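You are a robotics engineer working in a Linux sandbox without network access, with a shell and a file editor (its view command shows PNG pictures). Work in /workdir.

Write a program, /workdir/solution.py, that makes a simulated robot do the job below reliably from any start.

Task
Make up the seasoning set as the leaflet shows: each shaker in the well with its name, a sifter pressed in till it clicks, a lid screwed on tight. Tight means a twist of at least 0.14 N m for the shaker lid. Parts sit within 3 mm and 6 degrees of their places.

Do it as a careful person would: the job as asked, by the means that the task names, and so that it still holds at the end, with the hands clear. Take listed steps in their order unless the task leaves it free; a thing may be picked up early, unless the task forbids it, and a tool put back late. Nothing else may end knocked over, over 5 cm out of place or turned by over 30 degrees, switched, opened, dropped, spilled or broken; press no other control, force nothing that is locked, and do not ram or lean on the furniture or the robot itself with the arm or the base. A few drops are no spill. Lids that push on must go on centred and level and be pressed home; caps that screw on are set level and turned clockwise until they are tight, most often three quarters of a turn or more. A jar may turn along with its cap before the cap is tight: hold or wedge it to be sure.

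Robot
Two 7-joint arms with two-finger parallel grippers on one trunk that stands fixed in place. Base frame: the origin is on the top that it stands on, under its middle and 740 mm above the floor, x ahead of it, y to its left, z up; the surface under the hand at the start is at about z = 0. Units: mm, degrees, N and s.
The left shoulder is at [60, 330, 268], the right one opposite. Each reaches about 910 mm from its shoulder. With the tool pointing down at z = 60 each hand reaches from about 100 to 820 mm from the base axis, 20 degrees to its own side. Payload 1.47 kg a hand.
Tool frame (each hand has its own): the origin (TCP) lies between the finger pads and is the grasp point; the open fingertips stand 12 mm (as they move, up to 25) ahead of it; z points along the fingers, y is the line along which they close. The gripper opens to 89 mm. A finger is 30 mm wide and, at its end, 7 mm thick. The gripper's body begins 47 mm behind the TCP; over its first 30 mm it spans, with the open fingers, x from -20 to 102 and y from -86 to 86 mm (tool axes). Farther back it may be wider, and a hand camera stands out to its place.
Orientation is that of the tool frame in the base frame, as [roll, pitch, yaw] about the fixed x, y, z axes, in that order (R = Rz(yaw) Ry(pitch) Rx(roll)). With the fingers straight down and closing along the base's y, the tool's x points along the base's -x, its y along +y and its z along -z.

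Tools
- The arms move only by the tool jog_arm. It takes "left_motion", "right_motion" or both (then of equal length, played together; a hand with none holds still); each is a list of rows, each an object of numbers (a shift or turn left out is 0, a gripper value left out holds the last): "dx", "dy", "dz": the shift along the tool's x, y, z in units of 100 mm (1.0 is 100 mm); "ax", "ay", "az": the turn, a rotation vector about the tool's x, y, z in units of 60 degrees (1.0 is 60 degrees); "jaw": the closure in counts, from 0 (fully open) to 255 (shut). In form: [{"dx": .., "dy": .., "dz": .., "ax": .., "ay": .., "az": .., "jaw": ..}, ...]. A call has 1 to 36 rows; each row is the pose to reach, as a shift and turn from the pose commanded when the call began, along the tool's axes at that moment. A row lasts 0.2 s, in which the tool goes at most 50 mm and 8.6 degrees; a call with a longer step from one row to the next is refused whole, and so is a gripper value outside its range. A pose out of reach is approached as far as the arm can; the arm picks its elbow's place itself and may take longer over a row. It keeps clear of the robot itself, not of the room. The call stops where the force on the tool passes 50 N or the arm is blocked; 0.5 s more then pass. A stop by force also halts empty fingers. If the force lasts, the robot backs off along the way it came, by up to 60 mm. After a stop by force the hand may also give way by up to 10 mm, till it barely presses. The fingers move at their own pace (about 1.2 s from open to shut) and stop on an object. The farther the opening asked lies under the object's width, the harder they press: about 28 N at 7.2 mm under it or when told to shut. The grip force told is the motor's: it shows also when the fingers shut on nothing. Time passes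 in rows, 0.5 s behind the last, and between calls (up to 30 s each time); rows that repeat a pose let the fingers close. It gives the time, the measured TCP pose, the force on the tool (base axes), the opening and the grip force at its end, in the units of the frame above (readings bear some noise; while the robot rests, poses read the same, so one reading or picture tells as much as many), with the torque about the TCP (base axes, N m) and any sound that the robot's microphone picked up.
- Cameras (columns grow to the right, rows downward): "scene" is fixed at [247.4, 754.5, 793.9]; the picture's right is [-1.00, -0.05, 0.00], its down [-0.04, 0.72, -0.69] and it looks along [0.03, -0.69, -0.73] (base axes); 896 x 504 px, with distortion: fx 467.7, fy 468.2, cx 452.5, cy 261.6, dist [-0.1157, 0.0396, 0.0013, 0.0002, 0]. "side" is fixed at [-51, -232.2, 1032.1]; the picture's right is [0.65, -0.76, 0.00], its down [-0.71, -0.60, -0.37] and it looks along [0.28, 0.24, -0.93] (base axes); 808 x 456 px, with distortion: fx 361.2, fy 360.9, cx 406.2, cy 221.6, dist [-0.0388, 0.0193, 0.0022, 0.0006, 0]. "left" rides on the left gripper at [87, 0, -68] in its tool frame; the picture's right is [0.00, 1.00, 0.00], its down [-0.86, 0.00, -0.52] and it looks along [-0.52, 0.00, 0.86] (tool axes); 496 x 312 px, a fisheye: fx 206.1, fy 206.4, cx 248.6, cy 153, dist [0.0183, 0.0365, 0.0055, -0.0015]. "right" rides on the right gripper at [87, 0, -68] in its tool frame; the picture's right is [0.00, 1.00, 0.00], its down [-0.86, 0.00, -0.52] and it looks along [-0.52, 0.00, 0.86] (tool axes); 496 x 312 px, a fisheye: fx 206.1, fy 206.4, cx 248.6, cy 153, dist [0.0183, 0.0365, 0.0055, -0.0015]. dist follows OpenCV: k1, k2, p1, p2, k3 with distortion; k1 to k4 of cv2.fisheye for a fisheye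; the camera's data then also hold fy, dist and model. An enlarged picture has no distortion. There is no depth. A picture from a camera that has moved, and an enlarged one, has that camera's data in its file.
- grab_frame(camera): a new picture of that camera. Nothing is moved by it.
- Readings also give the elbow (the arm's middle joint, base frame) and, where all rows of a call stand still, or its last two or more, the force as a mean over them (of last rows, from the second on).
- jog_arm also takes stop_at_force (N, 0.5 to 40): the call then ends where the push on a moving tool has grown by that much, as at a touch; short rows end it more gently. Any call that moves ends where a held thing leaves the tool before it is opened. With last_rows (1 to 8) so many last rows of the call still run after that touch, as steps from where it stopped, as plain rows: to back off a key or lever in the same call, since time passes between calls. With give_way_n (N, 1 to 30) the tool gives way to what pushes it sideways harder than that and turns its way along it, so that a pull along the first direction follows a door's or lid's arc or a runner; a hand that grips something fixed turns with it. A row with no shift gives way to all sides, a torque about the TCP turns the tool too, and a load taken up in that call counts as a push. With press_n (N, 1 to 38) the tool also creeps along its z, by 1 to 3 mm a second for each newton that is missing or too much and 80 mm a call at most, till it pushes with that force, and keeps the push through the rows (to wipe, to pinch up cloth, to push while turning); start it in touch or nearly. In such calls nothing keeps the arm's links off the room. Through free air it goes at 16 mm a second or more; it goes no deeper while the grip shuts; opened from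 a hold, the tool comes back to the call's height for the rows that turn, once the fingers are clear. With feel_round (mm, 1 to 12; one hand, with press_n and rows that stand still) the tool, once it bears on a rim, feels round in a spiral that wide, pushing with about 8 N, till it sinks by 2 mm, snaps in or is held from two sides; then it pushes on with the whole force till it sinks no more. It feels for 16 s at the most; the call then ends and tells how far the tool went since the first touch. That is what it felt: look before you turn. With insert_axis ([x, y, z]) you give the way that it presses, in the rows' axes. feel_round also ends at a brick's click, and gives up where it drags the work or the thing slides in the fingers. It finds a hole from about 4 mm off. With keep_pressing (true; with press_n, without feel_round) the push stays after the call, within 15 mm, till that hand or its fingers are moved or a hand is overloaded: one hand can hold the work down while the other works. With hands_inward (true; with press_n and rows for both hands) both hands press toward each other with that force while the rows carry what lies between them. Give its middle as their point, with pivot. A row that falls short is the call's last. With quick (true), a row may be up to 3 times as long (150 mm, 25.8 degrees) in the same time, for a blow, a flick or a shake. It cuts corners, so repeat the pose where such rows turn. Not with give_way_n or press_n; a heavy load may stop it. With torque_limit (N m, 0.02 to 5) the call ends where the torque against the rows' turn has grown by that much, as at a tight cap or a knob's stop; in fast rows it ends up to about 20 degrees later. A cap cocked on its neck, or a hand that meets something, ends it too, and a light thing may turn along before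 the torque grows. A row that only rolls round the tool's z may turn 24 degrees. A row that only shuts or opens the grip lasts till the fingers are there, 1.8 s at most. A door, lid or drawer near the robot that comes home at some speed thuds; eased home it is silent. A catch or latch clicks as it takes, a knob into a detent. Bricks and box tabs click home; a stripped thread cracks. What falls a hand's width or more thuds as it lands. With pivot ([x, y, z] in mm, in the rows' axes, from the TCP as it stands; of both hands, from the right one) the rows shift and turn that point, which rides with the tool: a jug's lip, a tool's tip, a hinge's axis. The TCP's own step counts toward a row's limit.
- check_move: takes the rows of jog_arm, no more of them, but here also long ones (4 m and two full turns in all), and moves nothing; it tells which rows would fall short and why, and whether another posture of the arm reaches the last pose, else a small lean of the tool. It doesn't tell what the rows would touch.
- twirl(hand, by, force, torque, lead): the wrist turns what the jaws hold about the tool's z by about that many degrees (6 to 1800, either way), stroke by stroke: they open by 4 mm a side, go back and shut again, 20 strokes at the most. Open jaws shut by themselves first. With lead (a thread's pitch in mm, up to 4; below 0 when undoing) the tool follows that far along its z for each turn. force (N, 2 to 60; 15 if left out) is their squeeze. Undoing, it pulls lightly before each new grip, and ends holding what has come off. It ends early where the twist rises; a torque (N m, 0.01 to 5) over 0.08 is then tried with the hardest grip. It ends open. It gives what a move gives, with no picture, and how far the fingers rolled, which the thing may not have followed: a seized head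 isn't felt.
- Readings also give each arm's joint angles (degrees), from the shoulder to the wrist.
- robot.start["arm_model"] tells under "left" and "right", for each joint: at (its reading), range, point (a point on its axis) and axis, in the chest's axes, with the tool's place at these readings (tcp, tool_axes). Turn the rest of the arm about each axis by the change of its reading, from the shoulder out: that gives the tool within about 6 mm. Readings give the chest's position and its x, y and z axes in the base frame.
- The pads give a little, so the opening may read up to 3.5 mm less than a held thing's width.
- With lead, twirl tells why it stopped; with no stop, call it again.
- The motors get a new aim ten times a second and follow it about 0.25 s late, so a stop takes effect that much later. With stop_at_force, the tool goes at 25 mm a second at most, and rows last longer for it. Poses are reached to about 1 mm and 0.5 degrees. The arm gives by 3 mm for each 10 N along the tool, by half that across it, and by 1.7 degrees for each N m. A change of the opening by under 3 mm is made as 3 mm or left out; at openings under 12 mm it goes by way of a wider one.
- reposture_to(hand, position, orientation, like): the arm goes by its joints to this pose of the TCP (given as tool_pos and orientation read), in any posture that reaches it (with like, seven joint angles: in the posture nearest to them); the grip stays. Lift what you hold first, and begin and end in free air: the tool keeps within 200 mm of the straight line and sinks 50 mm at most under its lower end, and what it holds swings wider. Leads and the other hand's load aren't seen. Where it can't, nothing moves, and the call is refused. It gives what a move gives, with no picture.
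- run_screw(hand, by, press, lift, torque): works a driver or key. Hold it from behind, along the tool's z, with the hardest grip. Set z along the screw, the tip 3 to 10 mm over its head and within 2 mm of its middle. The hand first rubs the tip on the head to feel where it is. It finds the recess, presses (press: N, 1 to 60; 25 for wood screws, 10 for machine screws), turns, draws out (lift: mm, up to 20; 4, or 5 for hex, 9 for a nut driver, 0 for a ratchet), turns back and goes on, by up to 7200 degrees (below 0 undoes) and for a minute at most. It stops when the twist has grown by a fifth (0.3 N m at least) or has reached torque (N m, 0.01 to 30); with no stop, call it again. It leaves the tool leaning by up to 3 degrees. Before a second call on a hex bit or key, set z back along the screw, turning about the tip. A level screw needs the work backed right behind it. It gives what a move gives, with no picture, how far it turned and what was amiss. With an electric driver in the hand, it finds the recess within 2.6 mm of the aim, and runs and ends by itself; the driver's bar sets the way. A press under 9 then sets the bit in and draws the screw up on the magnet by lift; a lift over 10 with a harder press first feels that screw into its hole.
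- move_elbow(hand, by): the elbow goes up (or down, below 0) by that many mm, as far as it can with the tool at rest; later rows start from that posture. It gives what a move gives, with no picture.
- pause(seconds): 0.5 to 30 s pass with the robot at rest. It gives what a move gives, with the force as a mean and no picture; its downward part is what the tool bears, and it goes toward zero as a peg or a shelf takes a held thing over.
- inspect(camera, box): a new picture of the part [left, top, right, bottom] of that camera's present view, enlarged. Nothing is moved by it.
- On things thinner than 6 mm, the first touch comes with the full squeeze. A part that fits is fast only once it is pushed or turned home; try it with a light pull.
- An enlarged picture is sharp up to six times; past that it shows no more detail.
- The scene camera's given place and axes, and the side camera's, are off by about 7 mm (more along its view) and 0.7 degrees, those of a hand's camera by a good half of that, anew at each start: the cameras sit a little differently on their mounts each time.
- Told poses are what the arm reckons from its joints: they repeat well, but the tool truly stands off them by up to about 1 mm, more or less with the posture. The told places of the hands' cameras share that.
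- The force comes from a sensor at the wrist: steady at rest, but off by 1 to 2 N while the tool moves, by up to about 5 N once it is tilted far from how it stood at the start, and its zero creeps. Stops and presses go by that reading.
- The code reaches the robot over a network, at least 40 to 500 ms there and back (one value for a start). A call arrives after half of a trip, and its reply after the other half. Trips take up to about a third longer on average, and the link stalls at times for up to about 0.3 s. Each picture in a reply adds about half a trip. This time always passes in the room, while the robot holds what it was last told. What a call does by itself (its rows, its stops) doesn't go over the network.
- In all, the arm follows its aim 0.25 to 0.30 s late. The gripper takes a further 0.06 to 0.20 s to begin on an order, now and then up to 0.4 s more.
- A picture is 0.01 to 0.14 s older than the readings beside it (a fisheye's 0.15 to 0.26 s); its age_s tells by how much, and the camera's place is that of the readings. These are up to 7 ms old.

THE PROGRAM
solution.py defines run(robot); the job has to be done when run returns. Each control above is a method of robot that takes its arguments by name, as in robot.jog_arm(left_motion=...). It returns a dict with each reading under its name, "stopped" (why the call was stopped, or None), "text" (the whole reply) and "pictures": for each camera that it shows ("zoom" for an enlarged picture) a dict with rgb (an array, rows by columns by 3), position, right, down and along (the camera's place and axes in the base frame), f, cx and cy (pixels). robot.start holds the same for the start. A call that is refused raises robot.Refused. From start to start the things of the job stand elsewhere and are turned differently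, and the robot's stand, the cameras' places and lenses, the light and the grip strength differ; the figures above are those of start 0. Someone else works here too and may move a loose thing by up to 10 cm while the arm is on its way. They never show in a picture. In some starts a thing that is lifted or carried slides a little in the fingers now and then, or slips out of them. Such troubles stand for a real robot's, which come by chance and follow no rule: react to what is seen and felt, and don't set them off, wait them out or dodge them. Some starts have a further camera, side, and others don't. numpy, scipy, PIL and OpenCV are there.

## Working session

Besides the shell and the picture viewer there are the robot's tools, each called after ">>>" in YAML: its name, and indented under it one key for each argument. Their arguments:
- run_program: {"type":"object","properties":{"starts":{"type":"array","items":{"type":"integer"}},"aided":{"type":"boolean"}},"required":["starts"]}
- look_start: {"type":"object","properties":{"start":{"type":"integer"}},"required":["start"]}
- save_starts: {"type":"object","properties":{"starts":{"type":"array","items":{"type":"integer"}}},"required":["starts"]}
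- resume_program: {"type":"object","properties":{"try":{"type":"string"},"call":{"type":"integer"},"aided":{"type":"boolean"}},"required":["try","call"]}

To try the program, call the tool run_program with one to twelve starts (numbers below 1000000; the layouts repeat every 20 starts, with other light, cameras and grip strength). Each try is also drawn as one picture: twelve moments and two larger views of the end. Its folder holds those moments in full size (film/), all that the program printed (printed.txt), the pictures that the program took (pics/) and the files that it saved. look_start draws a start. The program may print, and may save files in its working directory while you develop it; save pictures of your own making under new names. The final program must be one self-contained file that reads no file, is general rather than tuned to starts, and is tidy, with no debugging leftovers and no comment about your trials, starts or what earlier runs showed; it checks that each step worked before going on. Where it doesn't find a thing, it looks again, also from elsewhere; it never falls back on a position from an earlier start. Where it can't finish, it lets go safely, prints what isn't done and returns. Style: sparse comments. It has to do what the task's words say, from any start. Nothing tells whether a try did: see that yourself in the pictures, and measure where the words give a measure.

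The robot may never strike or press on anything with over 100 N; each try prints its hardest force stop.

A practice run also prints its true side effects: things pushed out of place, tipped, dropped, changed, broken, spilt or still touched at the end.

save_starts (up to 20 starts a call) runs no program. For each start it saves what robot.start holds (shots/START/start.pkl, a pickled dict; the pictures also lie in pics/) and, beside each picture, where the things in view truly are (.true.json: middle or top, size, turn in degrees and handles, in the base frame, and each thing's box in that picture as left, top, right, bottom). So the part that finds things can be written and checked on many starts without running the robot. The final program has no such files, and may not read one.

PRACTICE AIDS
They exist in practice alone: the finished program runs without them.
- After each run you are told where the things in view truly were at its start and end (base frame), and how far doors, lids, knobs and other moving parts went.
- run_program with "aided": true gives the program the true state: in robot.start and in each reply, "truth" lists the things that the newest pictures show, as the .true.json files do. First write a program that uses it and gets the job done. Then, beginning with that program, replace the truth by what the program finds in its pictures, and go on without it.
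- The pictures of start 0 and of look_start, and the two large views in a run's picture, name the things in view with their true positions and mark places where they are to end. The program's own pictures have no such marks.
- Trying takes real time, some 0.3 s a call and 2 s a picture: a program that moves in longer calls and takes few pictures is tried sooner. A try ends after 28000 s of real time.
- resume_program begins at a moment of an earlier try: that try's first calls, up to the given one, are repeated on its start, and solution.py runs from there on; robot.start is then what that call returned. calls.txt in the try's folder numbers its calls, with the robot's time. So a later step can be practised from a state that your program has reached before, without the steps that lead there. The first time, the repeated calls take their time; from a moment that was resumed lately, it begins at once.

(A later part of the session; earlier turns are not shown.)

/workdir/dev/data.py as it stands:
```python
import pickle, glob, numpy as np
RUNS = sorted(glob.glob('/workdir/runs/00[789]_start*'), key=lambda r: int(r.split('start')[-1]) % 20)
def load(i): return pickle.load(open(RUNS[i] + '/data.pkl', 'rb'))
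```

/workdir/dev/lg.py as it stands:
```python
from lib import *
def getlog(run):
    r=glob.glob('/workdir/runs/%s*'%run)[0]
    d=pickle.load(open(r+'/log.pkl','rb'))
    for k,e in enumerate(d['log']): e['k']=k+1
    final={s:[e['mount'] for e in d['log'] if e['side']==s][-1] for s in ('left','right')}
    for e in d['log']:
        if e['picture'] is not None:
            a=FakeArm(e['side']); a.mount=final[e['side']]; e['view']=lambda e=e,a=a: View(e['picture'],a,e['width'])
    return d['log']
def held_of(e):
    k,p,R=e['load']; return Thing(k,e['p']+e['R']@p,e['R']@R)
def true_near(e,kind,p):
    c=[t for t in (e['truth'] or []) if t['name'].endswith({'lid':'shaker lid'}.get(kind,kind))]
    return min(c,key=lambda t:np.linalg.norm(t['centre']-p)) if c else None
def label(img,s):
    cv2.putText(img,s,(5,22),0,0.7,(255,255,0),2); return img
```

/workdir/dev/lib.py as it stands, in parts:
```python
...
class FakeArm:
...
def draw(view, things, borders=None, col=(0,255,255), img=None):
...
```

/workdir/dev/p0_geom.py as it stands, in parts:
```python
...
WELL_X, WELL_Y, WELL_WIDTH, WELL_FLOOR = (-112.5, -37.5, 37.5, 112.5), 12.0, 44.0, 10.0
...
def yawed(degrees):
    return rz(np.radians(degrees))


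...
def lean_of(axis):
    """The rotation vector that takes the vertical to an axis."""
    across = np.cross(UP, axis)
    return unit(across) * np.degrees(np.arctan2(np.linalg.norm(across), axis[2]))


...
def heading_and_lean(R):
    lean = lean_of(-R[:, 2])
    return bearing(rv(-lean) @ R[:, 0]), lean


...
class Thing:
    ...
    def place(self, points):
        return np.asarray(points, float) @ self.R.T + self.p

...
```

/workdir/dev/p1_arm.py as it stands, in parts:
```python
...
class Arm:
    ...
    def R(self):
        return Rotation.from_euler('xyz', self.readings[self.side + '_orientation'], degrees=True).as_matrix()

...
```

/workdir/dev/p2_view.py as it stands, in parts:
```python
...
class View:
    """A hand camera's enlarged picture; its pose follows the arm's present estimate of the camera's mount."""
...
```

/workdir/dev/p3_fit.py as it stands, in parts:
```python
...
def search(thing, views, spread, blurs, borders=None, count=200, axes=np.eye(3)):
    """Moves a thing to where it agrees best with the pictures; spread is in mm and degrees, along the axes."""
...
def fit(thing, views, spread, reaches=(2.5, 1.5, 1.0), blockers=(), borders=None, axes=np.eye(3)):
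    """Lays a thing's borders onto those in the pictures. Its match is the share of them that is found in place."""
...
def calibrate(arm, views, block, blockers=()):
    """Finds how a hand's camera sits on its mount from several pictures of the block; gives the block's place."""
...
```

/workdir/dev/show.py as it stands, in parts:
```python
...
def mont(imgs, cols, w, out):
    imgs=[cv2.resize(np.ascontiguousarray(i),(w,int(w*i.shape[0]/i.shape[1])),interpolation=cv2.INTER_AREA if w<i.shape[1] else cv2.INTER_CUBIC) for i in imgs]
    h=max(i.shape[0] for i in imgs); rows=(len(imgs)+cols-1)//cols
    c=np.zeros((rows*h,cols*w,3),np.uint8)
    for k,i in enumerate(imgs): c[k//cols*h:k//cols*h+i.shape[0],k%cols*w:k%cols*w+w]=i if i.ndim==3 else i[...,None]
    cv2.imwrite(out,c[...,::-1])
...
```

```bash
cd /workdir/dev; cat show.py; cat > t1.py <<'E'
from lg import *
L=getlog('013_start0')
e=L[132]; print(e['where'], e['p'], e['mount'])
v=e['view']()
tb=[t for t in e['truth'] if 'block' in t['name']][0]; print(tb)
blk=Thing('block',[307.9,76.5,15],yawed(-95.6))
held=held_of(e)
seen = search(blk, [v], (2, 2, 0, 0, 0, 1), (5, 4, 3, 2), count=100)
for sp in [(3, 3, 1.5, 0.3, 0.3, 2),(3,3,0,0,0,2)]:
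    s = fit(seen, [v], sp, (2, 1.2, 0.8), [held])
    print(s.p,s.yaw,s.tilt,s.match,s.place([WELL_X[0],WELL_Y,15]))
s = fit(seen, [v], (3, 3, 1.5, 0.3, 0.3, 2), (2, 1.2, 0.8), [held])
ims=[cv2.resize(draw(v,[s,held]),None,fx=1.8,fy=1.8)]
e2=L[131]; v2=e2['view'](); ims.append(cv2.resize(draw(v2,[held]),None,fx=1.8,fy=1.8))
mont(ims,2,900)
E
python3 t1.py
```

```text
import sys; sys.path.insert(0,'/workdir/dev')
from data import *
import cv2
def mont(imgs, cols, w, out):
    imgs=[cv2.resize(np.ascontiguousarray(i),(w,int(w*i.shape[0]/i.shape[1])),interpolation=cv2.INTER_AREA if w<i.shape[1] else cv2.INTER_CUBIC) for i in imgs]
    h=max(i.shape[0] for i in imgs); rows=(len(imgs)+cols-1)//cols
    c=np.zeros((rows*h,cols*w,3),np.uint8)
    for k,i in enumerate(imgs): c[k//cols*h:k//cols*h+i.shape[0],k%cols*w:k%cols*w+w]=i if i.ndim==3 else i[...,None]
    cv2.imwrite(out,c[...,::-1])
if __name__=='__main__':
    d=load(int(sys.argv[1]))
    mont([e['picture']['rgb'] for e in d['log'] if any(t in e['tag'] for t in sys.argv[2].split(','))], int(sys.argv[3]), int(sys.argv[4]), '/workdir/pics/m.png')
insert/gauge_seat/picture/zoom [281.4 192.  112.8] [-4.66 -0.44 -0.01  0.54 -0.29  1.26]
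{'name': 'seasoning block', 'centre': [307.0, 78.0, 15.0], 'size': [304.0, 96.0, 30.0], 'yaw': -95.0, 'tilt': 0, 'foot_top_z': [0.0, 30.0]}
[309.61  80.56  13.14] -94.21564905429472 0.2849906219142044 0.8458348729916366 [329.83 191.8   28.7 ]
[309.66  80.31  15.  ] -94.28522371379775 0.0 0.5685159261496534 [330.04 191.6   30.  ]Traceback (most recent call last):
  File "/workdir/dev/t1.py", line 15, in <module>
    mont(ims,2,900)
    ~~~~^^^^^^^^^^^
TypeError: mont() missing 1 required positional argument: 'out'
```

```bash
cd /workdir; grep -v "was refused" runs/013_start13/printed.txt | cut -c1-220 | head -190; grep -c "was refused" runs/013_start13/printed.txt
```

```text
#104 t118 cpu15.6 survey: {'garlic': 0, 'paprika': 1, 'basil': 2, 'pepper': 3} [-0.1  0.3 -5.5 -0.1  0.3 -0. ] [-4.4  0.9  3.4 -0.1 -0.   0.3]
  block [259.6 153.8  15. ] tilt 0.0 yaw -93.3 s0.00 m0.89
  leaflet [487.1 225.7 132.3] tilt 27.0 yaw -83.1 s0.81 m0.33
  shaker board [270.2 430.9   5. ] tilt 0.0 yaw 0.2 s2.45 m0.64
  lid board [ 275.9 -165.9    5. ] tilt 0.0 yaw 0.2 s1.39 m0.65
  shaker [259.  464.9  46.2] tilt 0.2 yaw 79.5 s0.97 m0.00
  shaker [299.9 355.   46.3] tilt 0.7 yaw 22.0 s0.76 m0.00
  shaker [202.5 576.   21.5] tilt 90.1 yaw -3.8 s0.39 m0.00
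  shaker [417.8 511.7  20.4] tilt 88.8 yaw -71.2 s0.27 m0.00
  sifter [ 285.7 -143.    16. ] tilt 0.6 yaw 46.5 s0.86 m0.86
  sifter [ 203.8 -166.1   16. ] tilt 0.5 yaw 30.0 s0.85 m0.85
  sifter [292.7 -78.9  16. ] tilt 0.4 yaw 43.0 s0.84 m0.84
  lid [ 169.8 -242.2   19.9] tilt 1.9 yaw 0.1 s0.84 m0.84
  lid [ 272.1 -254.9   20.1] tilt 1.8 yaw 0.6 s0.80 m0.80
  lid [378.6 -80.8  20.4] tilt 2.1 yaw 0.6 s0.79 m0.79
  lid [ 362.8 -214.9   20.3] tilt 2.4 yaw 0.4 s0.76 m0.76
  sifter [84.1  8.6 12.8] tilt 3.1 yaw 40.0 s0.72 m0.72
#116 t141 cpu0.5 examine: left pepper [259.2 465.   45.4] tilt 0.0 yaw 78.7 s0.29 m0.88 | truth pepper shaker d=[ 0.2  1.  -0.6] tilt 0 yaw -101.0
#125 t154 cpu0.0 take: left p [258.9 465.1  67.3] head -11 slant 0 w 41.9 load [ 0.  0. 22.] lean [0. 0.]
#134 t164 cpu0.4 gauge_load: load [ 0.7 -0.3 21.2] lean [-0.1  0.1] | truth pepper shaker d=[ 1.2 -0.3  0.1] tilt 0 yaw -93.0
#135 t164 cpu0.1 gauge_seat: pepper [265.2  42.6  46.2] head -3
   felt down to [265.   42.5  46.2] short of goal [-0.1 -0.1  3. ] F [-0.1, 0.1, 0.1]  | truth pepper shaker d=[1.  0.5 0.2] tilt 0 yaw -93.0
#156 t189 cpu0.4 examine: left basil [299.5 354.9  45.6] tilt 0.0 yaw 23.1 s0.29 m0.87 | truth basil shaker d=[ 0.5  0.9 -0.4] tilt 0 yaw 113.0
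#164 t200 cpu0.0 take: left p [299.4 354.5  67.4] head 23 slant 0 w 41.9 load [ 0.2 -0.  21.8] lean [0. 0.]
#170 t208 cpu0.4 gauge_load: load [ 0.1  0.8 21.2] lean [0.2 0.1] | truth basil shaker d=[ 0.5  0.3 -0.2] tilt 0 yaw -93.0
#171 t208 cpu0.1 gauge_seat: basil [268.7 117.3  45.5] head 177
   felt down to [268.6 117.4  46.2] short of goal [-0.1  0.2  3.7] F [-0.5, 0.1, -0.1]  | truth basil shaker d=[-0.4  0.4  0.2] tilt 0 yaw -93.0
#186 t229 cpu0.5 examine: left paprika [203.2 576.   21.4] tilt 90.2 yaw -64.2 s0.31 m0.80 | truth paprika shaker d=[0.2 1.  0.4] tilt 90 yaw 0.0
#195 t241 cpu0.0 take: left p [202.9 582.2  31.9] head 91 slant 30 w 41.9 load [ 0.2  0.  12.5] lean [ 0. 60.]
#203 t256 cpu0.3 put_down: paprika [304.8 479.7  46. ] tilt 0.0 yaw -60.0 s0.00 m0.00 slant 60
#212 t266 cpu0.5 examine: left paprika [307.4 477.4  45.4] tilt 0.0 yaw 30.6 s0.25 m0.92 | truth paprika shaker d=[ 0.4  1.4 -0.6] tilt 0 yaw -150.0
#220 t278 cpu0.0 take: left p [307.9 477.5  67.7] head 30 slant 0 w 41.9 load [-0.6 -0.  22.1] lean [0. 0.]
   #221 fetch/glide jog_arm [307.1 477.2 112.5] w 34.0 stopped in row 4 (left hand): the held thing left the tool; the commanded pose is now the measured one []
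stopped in row 4 (left hand): the held thing left the tool; the commanded pose is now the measured one
the paprika does not sit well in the fingers
#232 t294 cpu0.3 put_down: paprika [365.3  15.   36. ] tilt 0.0 yaw -150.0 s0.00 m0.00 slant 0
#241 t305 cpu0.4 examine: left paprika [371.1  19.1  35.7] tilt 0.0 yaw 30.8 s0.39 m0.92 | truth paprika shaker d=[ 1.1  0.1 -0.3] tilt 0 yaw 31.0
#257 t326 cpu0.0 take: left p [371.3  18.9  57.7] head -149 slant 0 w 41.9 load [ 0.1  0.  22. ] lean [0. 0.]
   !! fetch/glide jog_arm the paprika has slipped out of the left hand
the paprika has slipped out of the left hand
#265 t335 cpu1.0 seek: shaker [371.1  19.2  81.5]
  sifter [84.1  8.6 12.8] tilt 3.1 yaw 40.0 s0.72 m0.72
  shaker [362.1  20.3  35.3] tilt 0.4 yaw 13.4 s0.28 m0.00
#279 t352 cpu0.4 examine: right paprika [362.6  18.5  36.2] tilt 0.0 yaw 102.1 s0.26 m0.92 | truth paprika shaker d=[ 0.6 -1.5  0.2] tilt 0 yaw 12.0
#293 t371 cpu0.0 take: right p [363.1  18.7  57.8] head -168 slant 0 w 41.9 load [ 0.7  0.  21.7] lean [0. 0.]
#298 t375 cpu0.4 gauge_load: load [ 0.4 -0.8 21.3] lean [-0.1 -0.1] | truth paprika shaker d=[ 1.5 -1.5  0.2] tilt 0 yaw -3.0
#299 t375 cpu0.0 gauge_seat: paprika [274.  190.5  45.7] head 177
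   felt down to [274.5 190.4  46.5] short of goal [ 0.4 -0.1  3.7] F [0.2, -0.4, 0.2]  | truth paprika shaker d=[ 1.5 -0.6  0.5] tilt 0 yaw -3.0
#328 t416 cpu0.6 examine: left garlic [417.4 511.7  21.2] tilt 89.9 yaw -69.7 s0.19 m0.96 | truth garlic shaker d=[0.4 0.7 0.2] tilt 90 yaw 93.0
the garlic has been moved
#342 t438 cpu0.9 seek: shaker [417.4 511.7  21.2]
  lid [ 362.8 -214.9   20.3] tilt 2.4 yaw 0.4 s0.76 m0.76
  sifter [84.1  8.6 12.8] tilt 3.1 yaw 40.0 s0.72 m0.72
#384 t478 cpu5.1 seek: shaker None
  sifter [84.1  8.6 12.8] tilt 3.1 yaw 40.0 s0.72 m0.72
  shaker [487.5 514.5  20.2] tilt 87.9 yaw -56.3 s0.17 m0.00
the shaker is not where it was seen
#403 t509 cpu1.4 seek: shaker [487.5 514.5  20.2]
  lid [ 362.8 -214.9   20.3] tilt 2.4 yaw 0.4 s0.76 m0.76
  sifter [84.1  8.6 12.8] tilt 3.1 yaw 40.0 s0.72 m0.72
#445 t549 cpu4.7 seek: shaker None
  sifter [84.1  8.6 12.8] tilt 3.1 yaw 40.0 s0.72 m0.72
  shaker [487.4 513.9  20.6] tilt 87.7 yaw -69.2 s0.17 m0.00
#456 t568 cpu1.0 examine: left garlic [486.3 513.4  21.2] tilt 90.0 yaw -92.9 s0.18 m0.98 | truth garlic shaker d=[0.3 1.4 0.2] tilt 90 yaw 93.0
#471 t587 cpu0.0 take: left p [483.8 512.5  32.6] head -177 slant 10 w 41.9 load [-0.2  0.  11.6] lean [  -0. -100.]
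#479 t605 cpu5.1 put_down: garlic [410.  554.8  21. ] tilt 90.0 yaw -159.6 s0.00 m0.00 slant 10
#485 t611 cpu0.4 examine: left garlic [409.9 555.6  21.5] tilt 90.0 yaw 143.3 s0.22 m0.93 | truth garlic shaker d=[0.9 1.6 0.5] tilt 90 yaw -30.0
#503 t634 cpu0.0 take: left p [407.2 550.5  31.8] head -120 slant 30 w 41.9 load [ 0.9  0.  11.7] lean [ 0. 60.]
#514 t652 cpu0.3 put_down: garlic [409.9 555.7  36. ] tilt 0.0 yaw -90.0 s0.00 m0.00 slant 60
#526 t667 cpu0.6 examine: left garlic [410.2 556.   35.5] tilt 0.0 yaw -0.0 s0.27 m0.82 | truth garlic shaker d=[ 0.2  1.  -0.5] tilt 0 yaw 0.0
#541 t684 cpu0.0 take: left p [410.1 555.8  57. ] head 90 slant 0 w 41.9 load [ 0.3 -0.  21.4] lean [0. 0.]
#549 t696 cpu0.3 gauge_load: load [ 0.1  0.8 21.4] lean [0.2 0.4] | truth garlic shaker d=[-0.2  1.2 -0.5] tilt 0 yaw 87.0
#550 t696 cpu0.1 gauge_seat: garlic [277.4 267.2  45. ] head 177
   felt down to [277.7 267.7  45.6] short of goal [0.3 0.6 3.6] F [-0.1, -1.0, -0.8]  | truth garlic shaker d=[-0.3  0.7 -0.4] tilt 0 yaw 87.0
#568 t723 cpu0.3 examine: right sifter [292.7 -79.   16.1] tilt 0.0 yaw 42.9 s0.97 m0.97 | truth sifter d=[ 0.7 -1.   0.1] tilt 0 yaw -77.0
#577 t733 cpu0.0 take: right p [292.8 -79.1  40.2] head 73 slant 0 w 33.7 load [ 0.1  0.  24. ] lean [0. 0.]
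#585 t742 cpu0.5 gauge_load: load [ 0.6 -1.2 24.3] lean [-0.   0.2] | truth sifter d=[ 1.3 -0.8  0.6] tilt 0 yaw 56.0
the place for the garlic sifter was not where it had been
#600 t764 cpu0.3 gauge_load: load [ 1.1 -1.  24.1] lean [0.1 0. ] | truth sifter d=[ 1.4 -0.8  1.1] tilt 0 yaw 57.0
the place for the garlic sifter was not where it had been
#613 t781 cpu0.3 gauge_load: load [ 0.7 -1.4 24.3] lean [0.1 0.2] | truth sifter d=[ 1.  -1.1  0.3] tilt 0 yaw 57.0
the place for the garlic sifter was not where it had been
#626 t798 cpu0.3 gauge_load: load [ 0.6 -1.1 24. ] lean [-0.1  0.2] | truth sifter d=[ 1.4 -1.   0.5] tilt 0 yaw 57.0
the place for the garlic sifter was not where it had been
#642 t822 cpu0.4 put_down: sifter [365.1  15.1   5.5] tilt 0.0 yaw -60.0 s0.00 m0.00 slant 0
#649 t833 cpu0.2 examine: right sifter [365.8  12.8   6.3] tilt 0.0 yaw -0.2 s0.95 m0.95 | truth sifter d=[ 0.8 -1.2  0.3] tilt 0 yaw 180.0
#657 t844 cpu0.0 take: right p [366.   12.5  30.9] head -31 slant 0 w 33.7 load [-0.4 -0.  24.5] lean [0. 0.]
#663 t854 cpu0.3 gauge_load: load [-2.1 -1.2 25. ] lean [-0.1  0.2] | truth sifter d=[ 1.7 -1.2  0.3] tilt 0 yaw 57.0
the place for the garlic sifter was not where it had been
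#675 t866 cpu0.3 gauge_load: load [-2.2  1.1 24.8] lean [-0.1  0.3] | truth sifter d=[ 0.4 -1.9  0.3] tilt 1 yaw -108.0
#676 t866 cpu0.2 gauge_seat: garlic [278.8 266.1  81.8] head 42
   felt down to [278.4 266.1  86.1] short of goal [-0.5  0.1  7.3] F [-0.5, -0.4, 0.2]  | truth sifter d=[ 0.4 -1.9  0.1] tilt 1 yaw -108.0
the garlic sifter did not click
#713 t908 cpu0.3 examine: right sifter [ 285.7 -143.1   16.2] tilt 0.0 yaw 46.5 s0.98 m0.98 | truth sifter d=[ 0.7 -1.1  0.2] tilt 0 yaw -134.0
#727 t922 cpu0.0 take: right p [ 286.  -143.    40.9] head -28 slant 0 w 32.3 load [-0.1  0.  24.5] lean [0. 0.]
#735 t932 cpu0.3 gauge_load: load [-1.1  1.  24.8] lean [-0.2  0.2] | truth sifter d=[ 0.5 -0.6 -0. ] tilt 0 yaw -109.0
#736 t932 cpu0.2 gauge_seat: paprika [275.  190.5  82. ] head -3
   felt down to [274.5 191.   86.5] short of goal [-0.4  0.4  7.5] F [-0.7, 0.0, -0.3]  | truth sifter d=[ 0.5 -1.   0.5] tilt 0 yaw -109.0
   #752 press_sifter jog_arm [274.9 193.8 110.5] w 0.0  ['heard: snap']
#771 t977 cpu0.3 examine: left sifter [ 203.6 -164.7   15.5] tilt 0.0 yaw 30.2 s0.96 m0.96 | truth sifter d=[ 0.6  0.3 -0.5] tilt 0 yaw 90.0
#785 t997 cpu0.0 take: left p [ 203.5 -164.6   40.6] head -180 slant 0 w 33.7 load [ 0.1  0.  24.8] lean [0. 0.]
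#792 t1006 cpu0.4 gauge_load: load [ 0.  -0.3 24.9] lean [-0.   0.4] | truth sifter d=[0.3 0.5 0.4] tilt 0 yaw -94.0
#793 t1006 cpu0.1 gauge_seat: basil [270.2 117.1  82. ] head -4
   felt down to [269.9 116.7  85.4] short of goal [-0.3 -0.5  6.4] F [-0.3, -0.5, -1.2]  | truth sifter d=[ 0.9 -0.3  0.4] tilt 1 yaw -94.0
   #814 press_sifter jog_arm [270.9 116.2 110.1] w 0.0  ['heard: snap']
#824 t1040 cpu0.3 examine: left sifter [80.1  9.6  5.6] tilt 0.0 yaw 38.3 s0.96 m0.96 | truth sifter d=[ 0.1 -0.4 -0.4] tilt 0 yaw -82.0
#840 t1062 cpu0.0 take: left p [81.1 10.1 32. ] head 8 slant 20 w 33.7 load [ 8.3  0.  24.8] lean [  0. -20.]
#848 t1074 cpu0.4 put_down: sifter [199.8 -90.3  15.5] tilt 0.0 yaw -30.0 s0.00 m0.00 slant 20
#856 t1083 cpu0.3 examine: left sifter [199.7 -89.4  15.6] tilt 0.0 yaw 29.6 s0.96 m0.96 | truth sifter d=[ 0.7  0.6 -0.4] tilt 0 yaw -151.0
#866 t1096 cpu0.0 take: left p [200.1 -89.5  39.2] head 44 slant 0 w 32.3 load [-0.1 -0.  23.3] lean [0. 0.]
#873 t1107 cpu0.3 gauge_load: load [-0.4  0.8 22.9] lean [-0.1  0.1] | truth sifter d=[0.4 0.9 0.6] tilt 0 yaw -18.0
#874 t1107 cpu0.2 gauge_seat: pepper [264.3  42.9  80.9] head 177
   felt down to [264.5  43.   84. ] short of goal [ 0.3 -0.1  6.1] F [-0.2, -0.6, -1.0]  | truth sifter d=[0.5 1.  1. ] tilt 0 yaw -18.0
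   #886 press_sifter jog_arm [265.2  41.4 110.5] w 0.0  ['heard: snap']
#902 t1143 cpu0.4 examine: right lid [ 362.6 -214.9   19.9] tilt 0.0 yaw 9.3 s0.87 m0.96 | truth shaker lid d=[ 0.6 -0.9 -0.1] tilt 0 yaw 100.0
#917 t1160 cpu0.0 take: right p [ 363.4 -214.6   38.9] head 69 slant 0 w 41.9 load [-0.9 -0.  19. ] lean [0. 0.]
   !! insert/go/travel reposture_to the lid has slipped out of the right hand
the lid has slipped out of the right hand
#935 t1186 cpu1.1 seek: lid [397.1 131.6 104.5]
  lid [378.6 -80.8  20.4] tilt 2.1 yaw 0.6 s0.79 m0.79
  lid [422.6  74.8  25.7] tilt 48.5 yaw -118.9 s0.34 m0.34
#947 t1205 cpu0.3 examine: right lid [378.7 -81.1  20. ] tilt 0.0 yaw 7.9 s0.85 m0.97 | truth shaker lid d=[ 0.7 -1.1 -0. ] tilt 0 yaw 80.0
#957 t1221 cpu0.0 take: right p [378.6 -80.1  38.3] head 128 slant 0 w 40.9 load [-0.9 -0.  18.3] lean [0. 0.]
#963 t1230 cpu0.5 gauge_load: load [ 0.6 -1.4 15.9] lean [-0.   3.1] | truth shaker lid d=[ 0.8 -1.9  2.2] tilt 0 yaw 159.0
#964 t1230 cpu0.2 gauge_seat: garlic [287.3 269.4  85.5] head -153
   felt down to [287.4 270.   93.9] short of goal [ 0.2  0.6 11.4] F [0.3, 0.2, 0.0]  | truth shaker lid d=[ 1.4 -1.   2.9] tilt 4 yaw 159.0
   #977 screw_lid twirl [287.7 270.8 109.6] w 0.0 the jaws are shut, and hold nothing ['fingers rolled: 0.0', 'strokes: 0']
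   #978 screw_lid twirl [287.7 270.9 109.7] w 0.0 the jaws are shut, and hold nothing ['fingers rolled: 0.0', 'strokes: 0']
the garlic lid did not come tight
#999 t1279 cpu1.0 examine: left lid [ 271.8 -253.7   19.5] tilt 0.0 yaw 0.6 s0.96 m0.97 | truth shaker lid d=[ 0.8  0.3 -0.5] tilt 0 yaw 161.0
the left arm finds no way to [ 272. -254.  103.]
#1005 t1290 cpu1.0 examine: left lid [ 271.9 -253.6   19.6] tilt 0.0 yaw 1.7 s0.97 m0.96 | truth shaker lid d=[ 0.9  0.4 -0.4] tilt 0 yaw 161.0
#1013 t1301 cpu0.0 take: left p [ 271.7 -253.1   39. ] head 62 slant 0 w 41.2 load [-0.1  0.  19.3] lean [0. 0.]
the left arm finds no way to [261. 239. 140.]
the left arm finds no way to [261. 239. 140.]
the left arm finds no way to [261. 239. 140.]
the left arm finds no way to [261. 239. 140.]
#1020 t1321 cpu2.7 put_down: lid [ 275.2 -180.1   20. ] tilt 0.0 yaw 0.0 s0.00 m0.00 slant 0
#1030 t1340 cpu0.4 examine: left lid [ 274.9 -180.4   19.7] tilt 0.0 yaw 3.0 s0.91 m0.89 | truth shaker lid d=[ 0.9  0.6 -0.3] tilt 0 yaw 160.0
#1041 t1357 cpu0.0 take: left p [ 274.2 -180.4   38.1] head -147 slant 0 w 41.6 load [-0.2 -0.  18.4] lean [0. 0.]
#1048 t1366 cpu0.5 gauge_load: load [-0.1 -0.4 18.4] lean [0.  0.5] | truth shaker lid d=[ 0.3  0.  -0.1] tilt 0 yaw -41.0
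the place for the paprika lid was not where it had been
#1060 t1380 cpu0.7 gauge_load: load [ 0.1 -0.3 18.4] lean [0.1 0.6] | truth shaker lid d=[0.1 0.  0.5] tilt 0 yaw -40.0
#1061 t1380 cpu0.2 gauge_seat: paprika [274.8 192.6  82.3] head 12
   felt down to [274.5 192.2  85.7] short of goal [-0.3 -0.4  6.5] F [-0.3, -0.2, -1.0]  | truth shaker lid d=[ 0.5  0.2 -0.3] tilt 0 yaw -40.0
   #1071 screw_lid twirl [273.5 192.5  98.7] w 62.0 the twist at the wrist rose to the torque asked for ['fingers rolled: 540.0', 'strokes: 5']
#1084 t1449 cpu0.4 examine: right lid [ 169.5 -241.9   20.1] tilt 0.0 yaw 1.8 s0.92 m0.92 | truth shaker lid d=[ 0.5 -0.9  0.1] tilt 0 yaw -156.0
#1126 t1504 cpu0.4 examine: right lid [ 169.7 -241.8   20.2] tilt 0.0 yaw -2.0 s0.90 m0.91 | truth shaker lid d=[ 0.7 -0.8  0.2] tilt 0 yaw -156.0
#1169 t1566 cpu0.4 examine: right lid [ 169.5 -242.1   19.7] tilt 0.0 yaw -0.8 s0.87 m0.88 | truth shaker lid d=[ 0.5 -1.1 -0.3] tilt 0 yaw -156.0
#1213 t1630 cpu0.5 examine: right lid [ 169.6 -241.7   19.9] tilt 0.0 yaw 1.2 s0.83 m0.97 | truth shaker lid d=[ 0.6 -0.7 -0.1] tilt 0 yaw -156.0
#1257 t1694 cpu0.4 examine: right lid [ 169.7 -241.9   20. ] tilt 0.0 yaw 0.2 s0.94 m0.94 | truth shaker lid d=[ 0.7 -0.9 -0. ] tilt 0 yaw -156.0
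#1300 t1756 cpu0.5 examine: right lid [ 169.7 -242.    20.2] tilt 0.0 yaw 0.9 s0.91 m0.91 | truth shaker lid d=[ 0.7 -1.   0.2] tilt 0 yaw -156.0
#1344 t1818 cpu0.5 examine: right lid [ 169.8 -242.3   20.1] tilt 0.0 yaw 2.6 s0.90 m0.91 | truth shaker lid d=[ 0.8 -1.3  0.1] tilt 0 yaw -156.0
the fingers did not get round the lid
#1415 t1911 cpu1.7 seek: lid [ 169.8 -242.3   20.1]
  lid [422.6  74.8  25.7] tilt 48.5 yaw -118.9 s0.34 m0.34
  lid [ 169.5 -240.8   19.4] tilt 1.0 yaw -0.2 s0.75 m0.75
#1432 t1934 cpu0.9 examine: right lid [ 170.  -242.2   20. ] tilt 0.0 yaw -1.4 s0.90 m0.90 | truth shaker lid d=[ 1.  -1.2 -0. ] tilt 0 yaw -156.0
#1468 t1988 cpu0.5 examine: right lid [ 169.6 -241.9   19.8] tilt 0.0 yaw -2.4 s0.85 m0.96 | truth shaker lid d=[ 0.6 -0.9 -0.2] tilt 0 yaw -156.0
#1510 t2047 cpu0.4 examine: right lid [ 169.6 -242.    19.9] tilt 0.0 yaw 0.0 s0.96 m0.96 | truth shaker lid d=[ 0.6 -1.  -0.1] tilt 0 yaw -156.0
#1552 t2107 cpu0.5 examine: right lid [ 169.6 -242.    20.2] tilt 0.0 yaw 0.2 s0.92 m0.92 | truth shaker lid d=[ 0.6 -1.   0.2] tilt 0 yaw -156.0
#1596 t2168 cpu0.5 examine: right lid [ 169.7 -241.9   20.2] tilt 0.0 yaw -1.1 s0.90 m0.90 | truth shaker lid d=[ 0.7 -0.9  0.2] tilt 0 yaw -156.0
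#1635 t2225 cpu0.4 examine: right lid [ 169.5 -242.1   20. ] tilt 0.0 yaw 1.4 s0.89 m0.87 | truth shaker lid d=[ 0.5 -1.1 -0. ] tilt 0 yaw -156.0
#1677 t2286 cpu0.4 examine: right lid [ 169.7 -241.9   19.9] tilt 0.0 yaw 7.4 s0.85 m0.95 | truth shaker lid d=[ 0.7 -0.9 -0.1] tilt 0 yaw -156.0
#1725 t2367 cpu0.5 examine: right lid [ 169.8 -242.1   19.9] tilt 0.0 yaw 0.0 s0.96 m0.96 | truth shaker lid d=[ 0.8 -1.1 -0.1] tilt 0 yaw -156.0
#1767 t2426 cpu0.5 examine: right lid [ 169.5 -241.9   20.1] tilt 0.0 yaw -1.7 s0.90 m0.90 | truth shaker lid d=[ 0.5 -0.9  0.1] tilt 0 yaw -156.0
#1807 t2483 cpu0.4 examine: right lid [ 169.7 -241.9   20. ] tilt 0.0 yaw -1.4 s0.90 m0.91 | truth shaker lid d=[ 0.7 -0.9  0. ] tilt 0 yaw -156.0
#1844 t2534 cpu0.4 examine: right lid [ 169.6 -242.    20. ] tilt 0.0 yaw 0.8 s0.75 m0.86 | truth shaker lid d=[ 0.6 -1.  -0. ] tilt 0 yaw -156.0
#1888 t2598 cpu0.4 examine: right lid [ 169.6 -241.8   19.9] tilt 0.0 yaw 6.2 s0.83 m0.98 | truth shaker lid d=[ 0.6 -0.8 -0.1] tilt 0 yaw -156.0
#1935 t2675 cpu0.3 examine: right lid [ 169.7 -242.    19.9] tilt 0.0 yaw 0.0 s0.94 m0.94 | truth shaker lid d=[ 0.7 -1.  -0.1] tilt 0 yaw -156.0
#1976 t2732 cpu0.4 examine: right lid [ 169.8 -242.    20. ] tilt 0.0 yaw -1.1 s0.91 m0.91 | truth shaker lid d=[ 0.8 -1.   0. ] tilt 0 yaw -156.0
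#2018 t2789 cpu0.5 examine: right lid [ 169.6 -242.    20. ] tilt 0.0 yaw 1.3 s0.91 m0.91 | truth shaker lid d=[ 0.6 -1.   0. ] tilt 0 yaw -156.0
#2056 t2845 cpu0.4 examine: right lid [ 169.6 -242.    20.1] tilt 0.0 yaw -1.4 s0.90 m0.89 | truth shaker lid d=[ 0.6 -1.   0.1] tilt 0 yaw -156.0
#2099 t2908 cpu0.5 examine: right lid [ 169.5 -242.    19.8] tilt 0.0 yaw -2.5 s0.96 m0.96 | truth shaker lid d=[ 0.5 -1.  -0.2] tilt 0 yaw -156.0
#2142 t2970 cpu0.4 examine: right lid [ 169.4 -242.    19.8] tilt 0.0 yaw 0.8 s0.92 m0.93 | truth shaker lid d=[ 0.4 -1.  -0.2] tilt 0 yaw -156.0
#2183 t3027 cpu0.5 examine: right lid [ 169.4 -241.9   20. ] tilt 0.0 yaw 4.3 s0.91 m0.92 | truth shaker lid d=[ 0.4 -0.9 -0. ] tilt 0 yaw -156.0
#2223 t3084 cpu0.5 examine: right lid [ 169.5 -242.    19.8] tilt 0.0 yaw -1.0 s0.90 m0.90 | truth shaker lid d=[ 0.5 -1.  -0.2] tilt 0 yaw -156.0
not done: the basil lid
not done: the pepper lid
calls 2256 pictures 232 real 1541 cpu 232
357
```

```bash
cd /workdir/dev; sed -i "s/def mont(imgs, cols, w, out):/def mont(imgs, cols, w, out='\/workdir\/pics\/m.png'):/" show.py; python3 t1.py
```

```text
insert/gauge_seat/picture/zoom [281.4 192.  112.8] [-4.66 -0.44 -0.01  0.54 -0.29  1.26]
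{'name': 'seasoning block', 'centre': [307.0, 78.0, 15.0], 'size': [304.0, 96.0, 30.0], 'yaw': -95.0, 'tilt': 0, 'foot_top_z': [0.0, 30.0]}
[309.61  80.56  13.14] -94.21564905429472 0.2849906219142044 0.8458348729916366 [329.83 191.8   28.7 ]
[309.66  80.31  15.  ] -94.28522371379775 0.0 0.5685159261496534 [330.04 191.6   30.  ]
```

View /workdir/pics/m.png

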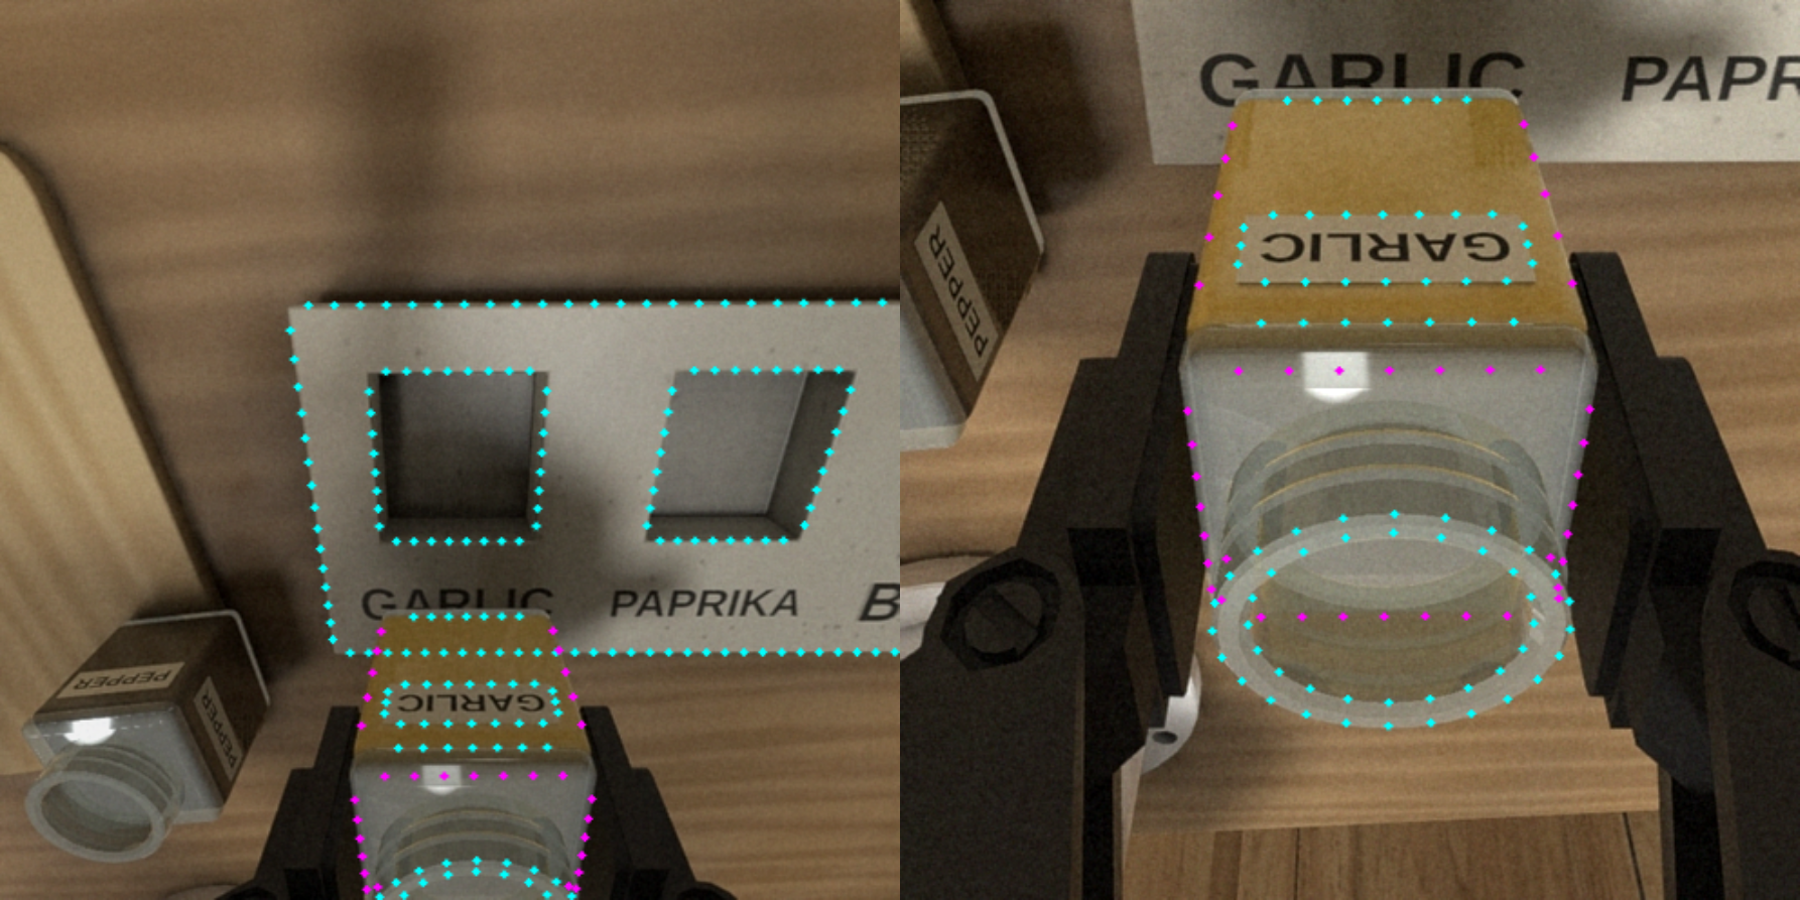

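```bash
cd /workdir/dev; cat > t2.py <<'E'
from lg import *
import sys
for run,tb in (('013_start0',(307,78,-95)),('013_start3',(300,103,-84)),('013_start13',(259,155,-93))):
    L=getlog(run)
    for side in ('left','right'):
        es=[e for e in L if 'study_block' in e['where'] and e['picture'] is not None and e['side']==side]
        a=FakeArm(side); V=[View(e['picture'],a,e['width']) for e in es]
        blk=Thing('block',[tb[0],tb[1],15],yawed(tb[2]))
        print(run,side)
        for e,v in zip(es,V):
            s=fit(search(blk,[v],(6,6,5,0,0,1.5),(8,6,4,3,2,1.5)),[v],(9,9,9,1,1,3),(3,2,1.2))
            h,l=heading_and_lean(e['R'])
            print('   ',e['k'],e['p'],'head %.0f'%h,l,'q',e['q'].round(),'->',s.p,'%.2f'%s.yaw,lean_of(s.R[:,2])[:2],'%.2f'%s.match)
        b=calibrate(a,V,blk); print('  mount',a.mount,b.p,'%.2f %.2f'%(b.yaw,b.match))
        for e,v in zip(es,V):
            s=fit(b,[v],(3,3,3,1,1,2),(2,1.2)); print('       ',s.p-b.p,'%.2f'%(s.yaw-b.yaw),lean_of(s.R[:,2])[:2],'%.2f'%s.match)
E
python3 t2.py
```

```text
013_start0 left
    39 [258.1 158.  242.3] head 120 [ 0.15 -0.26  0.  ] q [ 18. -46.  19. 150.  14.  75. 147.] -> [309.4   84.32  12.09] -95.37 [0.62 0.18] 0.97
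    43 [312.2  78.9 259.8] head 0 [  0.  -19.9   0. ] q [ 40. -34.  12. 147. -11.  55.  56.] -> [310.58  77.03  13.82] -95.33 [ 0.18 -0.82] 0.93
    47 [258.8  -0.8 242.4] head -120 [-0.01 -0.22  0.  ] q [ 56. -17.   2. 132.   1.  65. -61.] -> [304.41  80.32  13.68] -95.37 [0.05 0.26] 0.94
    50 [262.9  37.8 201.4] head -135 [ 0.14  0.   -0.  ] q [ 55. -20.   0. 142.   0.  59. -80.] -> [304.22  81.13  13.91] -95.40 [0.09 0.51] 0.96
    53 [254.1 107.8 201.5] head 150 [-0.14 -0.04  0.  ] q [  69.  -36.  -18.  152.  -12.   63. -151.] -> [308.52  83.93  13.68] -95.36 [0.56 0.25] 0.97
  mount [-4.68 -0.45 -0.    0.54 -0.29  1.26] [307.97  80.51  15.  ] -94.13 0.67
        [ 0.03  0.38 -1.52] -0.01 [-0.05  0.26] 0.97
        [-0.05 -0.46 -0.66] 0.10 [ 0.16 -0.29] 0.93
        [0.12 0.44 0.09] -0.01 [ 0.32 -0.36] 0.94
        [-0.02 -0.32  0.06] -0.04 [ 0.18 -0.14] 0.96
        [ 0.51 -0.39 -0.18] 0.03 [-0.02 -0.  ] 0.97
013_start0 right
    84 [315.9  80.7 259.8] head 0 [  0.17 -20.2    0.  ] q [ 37.  -6.  27. 121. -19.  56.  74.] -> [307.18  73.04  19.45] -95.07 [ 0.11 -0.09] 0.93
    88 [262.5 159.9 242.3] head 120 [ 0.12  0.19 -0.  ] q [ 52.  11.  17. 101.  -3.  68. -50.] -> [310.86  78.54  18.88] -95.22 [-0.25  0.19] 0.93
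    91 [229.  126.1 242.2] head 150 [ 0.26 -0.15  0.  ] q [ 50.   3.  20. 112.  -1.  66. -79.] -> [309.15  79.59  19.06] -95.21 [-0.22  0.01] 0.93
    94 [258.3 109.6 201.9] head 150 [-0.21  0.24  0.  ] q [ 48.   4.  18. 116.  -1.  60. -83.] -> [308.76  79.79  19.19] -95.16 [-0.11  0.23] 0.96
    97 [258.   51.4 201.6] head -150 [-0.19  0.12  0.  ] q [  54.   -6.    9.  128.    1.   58. -148.] -> [305.37  78.63  19.88] -95.17 [-0.06  0.2 ] 0.97
  mount [-2.88 -0.97  3.85 -0.12  0.08 -0.43] [307.95  76.47  15.  ] -95.57 0.90
        [ 0.07 -0.03  0.33] 0.06 [ 0.12 -0.22] 0.93
        [ 0.24 -0.11 -0.28] -0.06 [-0.07  0.12] 0.93
        [-0.02 -0.05 -0.11] -0.05 [-0.02  0.05] 0.93
        [-0.27  0.18  0.12] 0.01 [0.1  0.26] 0.96
        [-0.38 -0.31  0.75] -0.01 [0.02 0.36] 0.97
013_start3 left
    40 [249.9 181.8 242.3] head 120 [-0.04 -0.14  0.  ] q [ 20. -50.  14. 153.  11.  77. 146.] -> [302.51 104.57  17.09] -84.05 [0.11 0.18] 0.95
    44 [304.1 102.2 259.2] head 0 [ -0.07 -20.1    0.  ] q [ 41. -40.  10. 150. -11.  56.  54.] -> [298.53  98.24  17.1 ] -84.03 [-0.08 -0.36] 0.95
    48 [249.5  23.2 241.7] head -120 [-0.01 -0.22  0.  ] q [ 64. -22.  -5. 136.  -2.  66. -60.] -> [295.22 104.45  17.26] -83.98 [-0.    0.36] 0.95
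    51 [268.2  86.3 158.9] head -150 [ 0.12  0.19 -0.  ] q [ 55. -24.  -6. 152.  -3.  52. -98.] -> [296.93 105.53  17.83] -84.00 [-0.02  0.57] 0.93
    54 [268.1 118.2 158.5] head 150 [-0.14 -0.04  0.  ] q [  72.  -33.  -26.  156.  -17.   55. -151.] -> [300.8  105.77  17.75] -83.98 [0.2  0.45] 0.91
  mount [-3.07 -2.01  1.9   0.17  0.18 -0.09] [299.04 102.43  15.  ] -84.17 0.92
        [-0.06 -0.09 -0.08] -0.04 [-0.1  0.2] 0.95
        [ 0.1  -0.03  0.04] 0.02 [ 0.07 -0.21] 0.95
        [-0.13  0.05  0.14] 0.02 [0.09 0.18] 0.95
        [-0.28 -0.27  0.49] -0.00 [-0.03  0.35] 0.93
        [-0.24  0.06  0.42] 0.03 [0.02 0.34] 0.91
013_start3 right
    86 [307.4 101.9 259.7] head 0 [ -0.07 -20.1    0.  ] q [ 63.  -2.   5. 117. -22.  59.  78.] -> [299.85 104.96  15.84] -84.41 [ 0.   -0.68] 0.95
    90 [268.7 215.9 285.4] head 105 [-0.03  0.1   0.  ] q [ 60.  22.  12.  79.  -4.  79. -33.] -> [298.7  104.28  15.57] -84.44 [0.04 0.14] 0.97
    95 [210.6 125.9 242. ] head 165 [-0.03 -0.1   0.  ] q [  3.   4.  71. 113.  -5.  66. -90.] -> [298.96 103.76  16.2 ] -84.41 [0.09 0.25] 0.96
    98 [271.2 118.2 159.1] head 150 [ 0.09 -0.05  0.  ] q [ 26.  12.  41. 118. -10.  54. -78.] -> [298.9  103.82  16.4 ] -84.40 [0.07 0.52] 0.95
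    103 [306.4 100.8 269.6] head -15 [ -5.22 -19.2    0.  ] q [ 53.   2.  16. 110. -22.  67.  92.] -> [299.59 104.74  16.15] -84.42 [ 0.02 -1.23] 0.93
  mount [ 0.19 -0.94  0.92  0.12 -0.07  0.18] [299.53 104.24  15.  ] -84.23 0.88
        [ 0.34  0.09 -0.09] 0.01 [-0.03 -0.56] 0.95
        [-0.06 -0.14 -0.27] -0.01 [-0.09  0.14] 0.97
        [-0.12  0.06  0.3 ] 0.02 [0.03 0.14] 0.96
        [-0.29 -0.06  0.39] 0.03 [-0.02  0.44] 0.95
        [-0.09 -0.11  0.23] 0.00 [ 0.03 -1.13] 0.93
013_start13 left
    43 [258.8 247.9 242.1] head 90 [-0.1  0.   0. ] q [ 16. -56.   5. 156.   4.  79. 108.] -> [261.29 152.57  10.32] -93.01 [-0.32 -0.12] 0.97
    47 [266.8 156.7 259.6] head -0 [ -0.1 -20.1   0. ] q [ 38. -57.  11. 159.  -6.  64.  47.] -> [258.13 153.4    9.58] -93.04 [-0.4  -0.33] 0.94
    51 [258.7  65.4 242. ] head -90 [-0.1 -0.2  0. ] q [ 54. -28.  -1. 141.  -1.  67. -36.] -> [257.07 158.54   9.64] -92.98 [0.24 0.01] 0.94
    54 [236.2 134.2 159. ] head -135 [-0.07  0.07  0.  ] q [ 53. -38.  -5. 162.  -3.  57. -84.] -> [259.76 158.53  10.56] -92.97 [0.22 0.42] 0.97
    58 [248.8 146.5 161.7] head 45 [ 14.05 -13.95   0.  ] q [ 40. -37.  19. 160. -10.  59. 105.] -> [259.45 153.56   9.75] -93.05 [-0.49 -0.83] 0.95
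  mount [-0.13  0.27 -5.48 -0.05  0.33 -0.04] [259.09 155.47  15.  ] -93.17 0.91
        [ 0.05 -0.04 -0.03] -0.04 [-0.27  0.14] 0.97
        [ 0.12  0.08 -0.07] 0.03 [-0.08 -0.38] 0.94
        [ 0.09  0.22 -0.69] -0.01 [ 0.19 -0.24] 0.94
        [-0.21 -0.01  0.29] -0.00 [0.   0.26] 0.97
        [-0.02 -0.09  0.13] 0.02 [-0.24 -0.67] 0.95
013_start13 right
    89 [267.  155.6 259.8] head 0 [  0.03 -20.     0.  ] q [ 67.   6.   8. 108. -23.  63.  84.] -> [260.67 149.68  18.5 ] -93.56 [-0.19 -0.2 ] 0.89
    93 [259.1 163.6 260.1] head 90 [20.    0.07 -0.  ] q [105.  -2. -39. 120.  10.  44. -30.] -> [263.61 154.81  17.93] -93.60 [-0.41 -0.11] 0.94
    96 [252.2 159.1 259.3] head 150 [ 9.86 17.28 -0.  ] q [  80.   10.  -21.  102.   25.   71. -100.] -> [261.   157.92  18.25] -93.60 [-0.13 -0.02] 0.95
    99 [227.2 155.8 158.9] head 180 [ 0.   0.1 -0. ] q [  85.   13.  -15.  113.    4.   54. -112.] -> [257.02 157.86  18.19] -93.56 [0.05 0.23] 0.95
    104 [250.6 124.7 159. ] head -105 [-0.22 -0.04  0.  ] q [132.  24. -71. 117.  27.  58. 153.] -> [254.8  153.17  17.84] -93.54 [0.26 0.41] 0.98
  mount [-4.36  0.93  3.41 -0.11 -0.04  0.32] [259.57 153.83  15.  ] -93.26 0.89
        [ 0.22 -0.01  0.19] 0.02 [-0.17 -0.31] 0.90
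        [-0.1   0.11 -0.38] -0.02 [-0.3  -0.08] 0.93
        [ 0.12  0.06 -0.03] -0.02 [-0.1   0.12] 0.95
        [-0.43 -0.23  0.5 ] -0.01 [-0.07  0.34] 0.95
        [-0.11  0.28  0.17] 0.02 [0.11 0.33] 0.98
```

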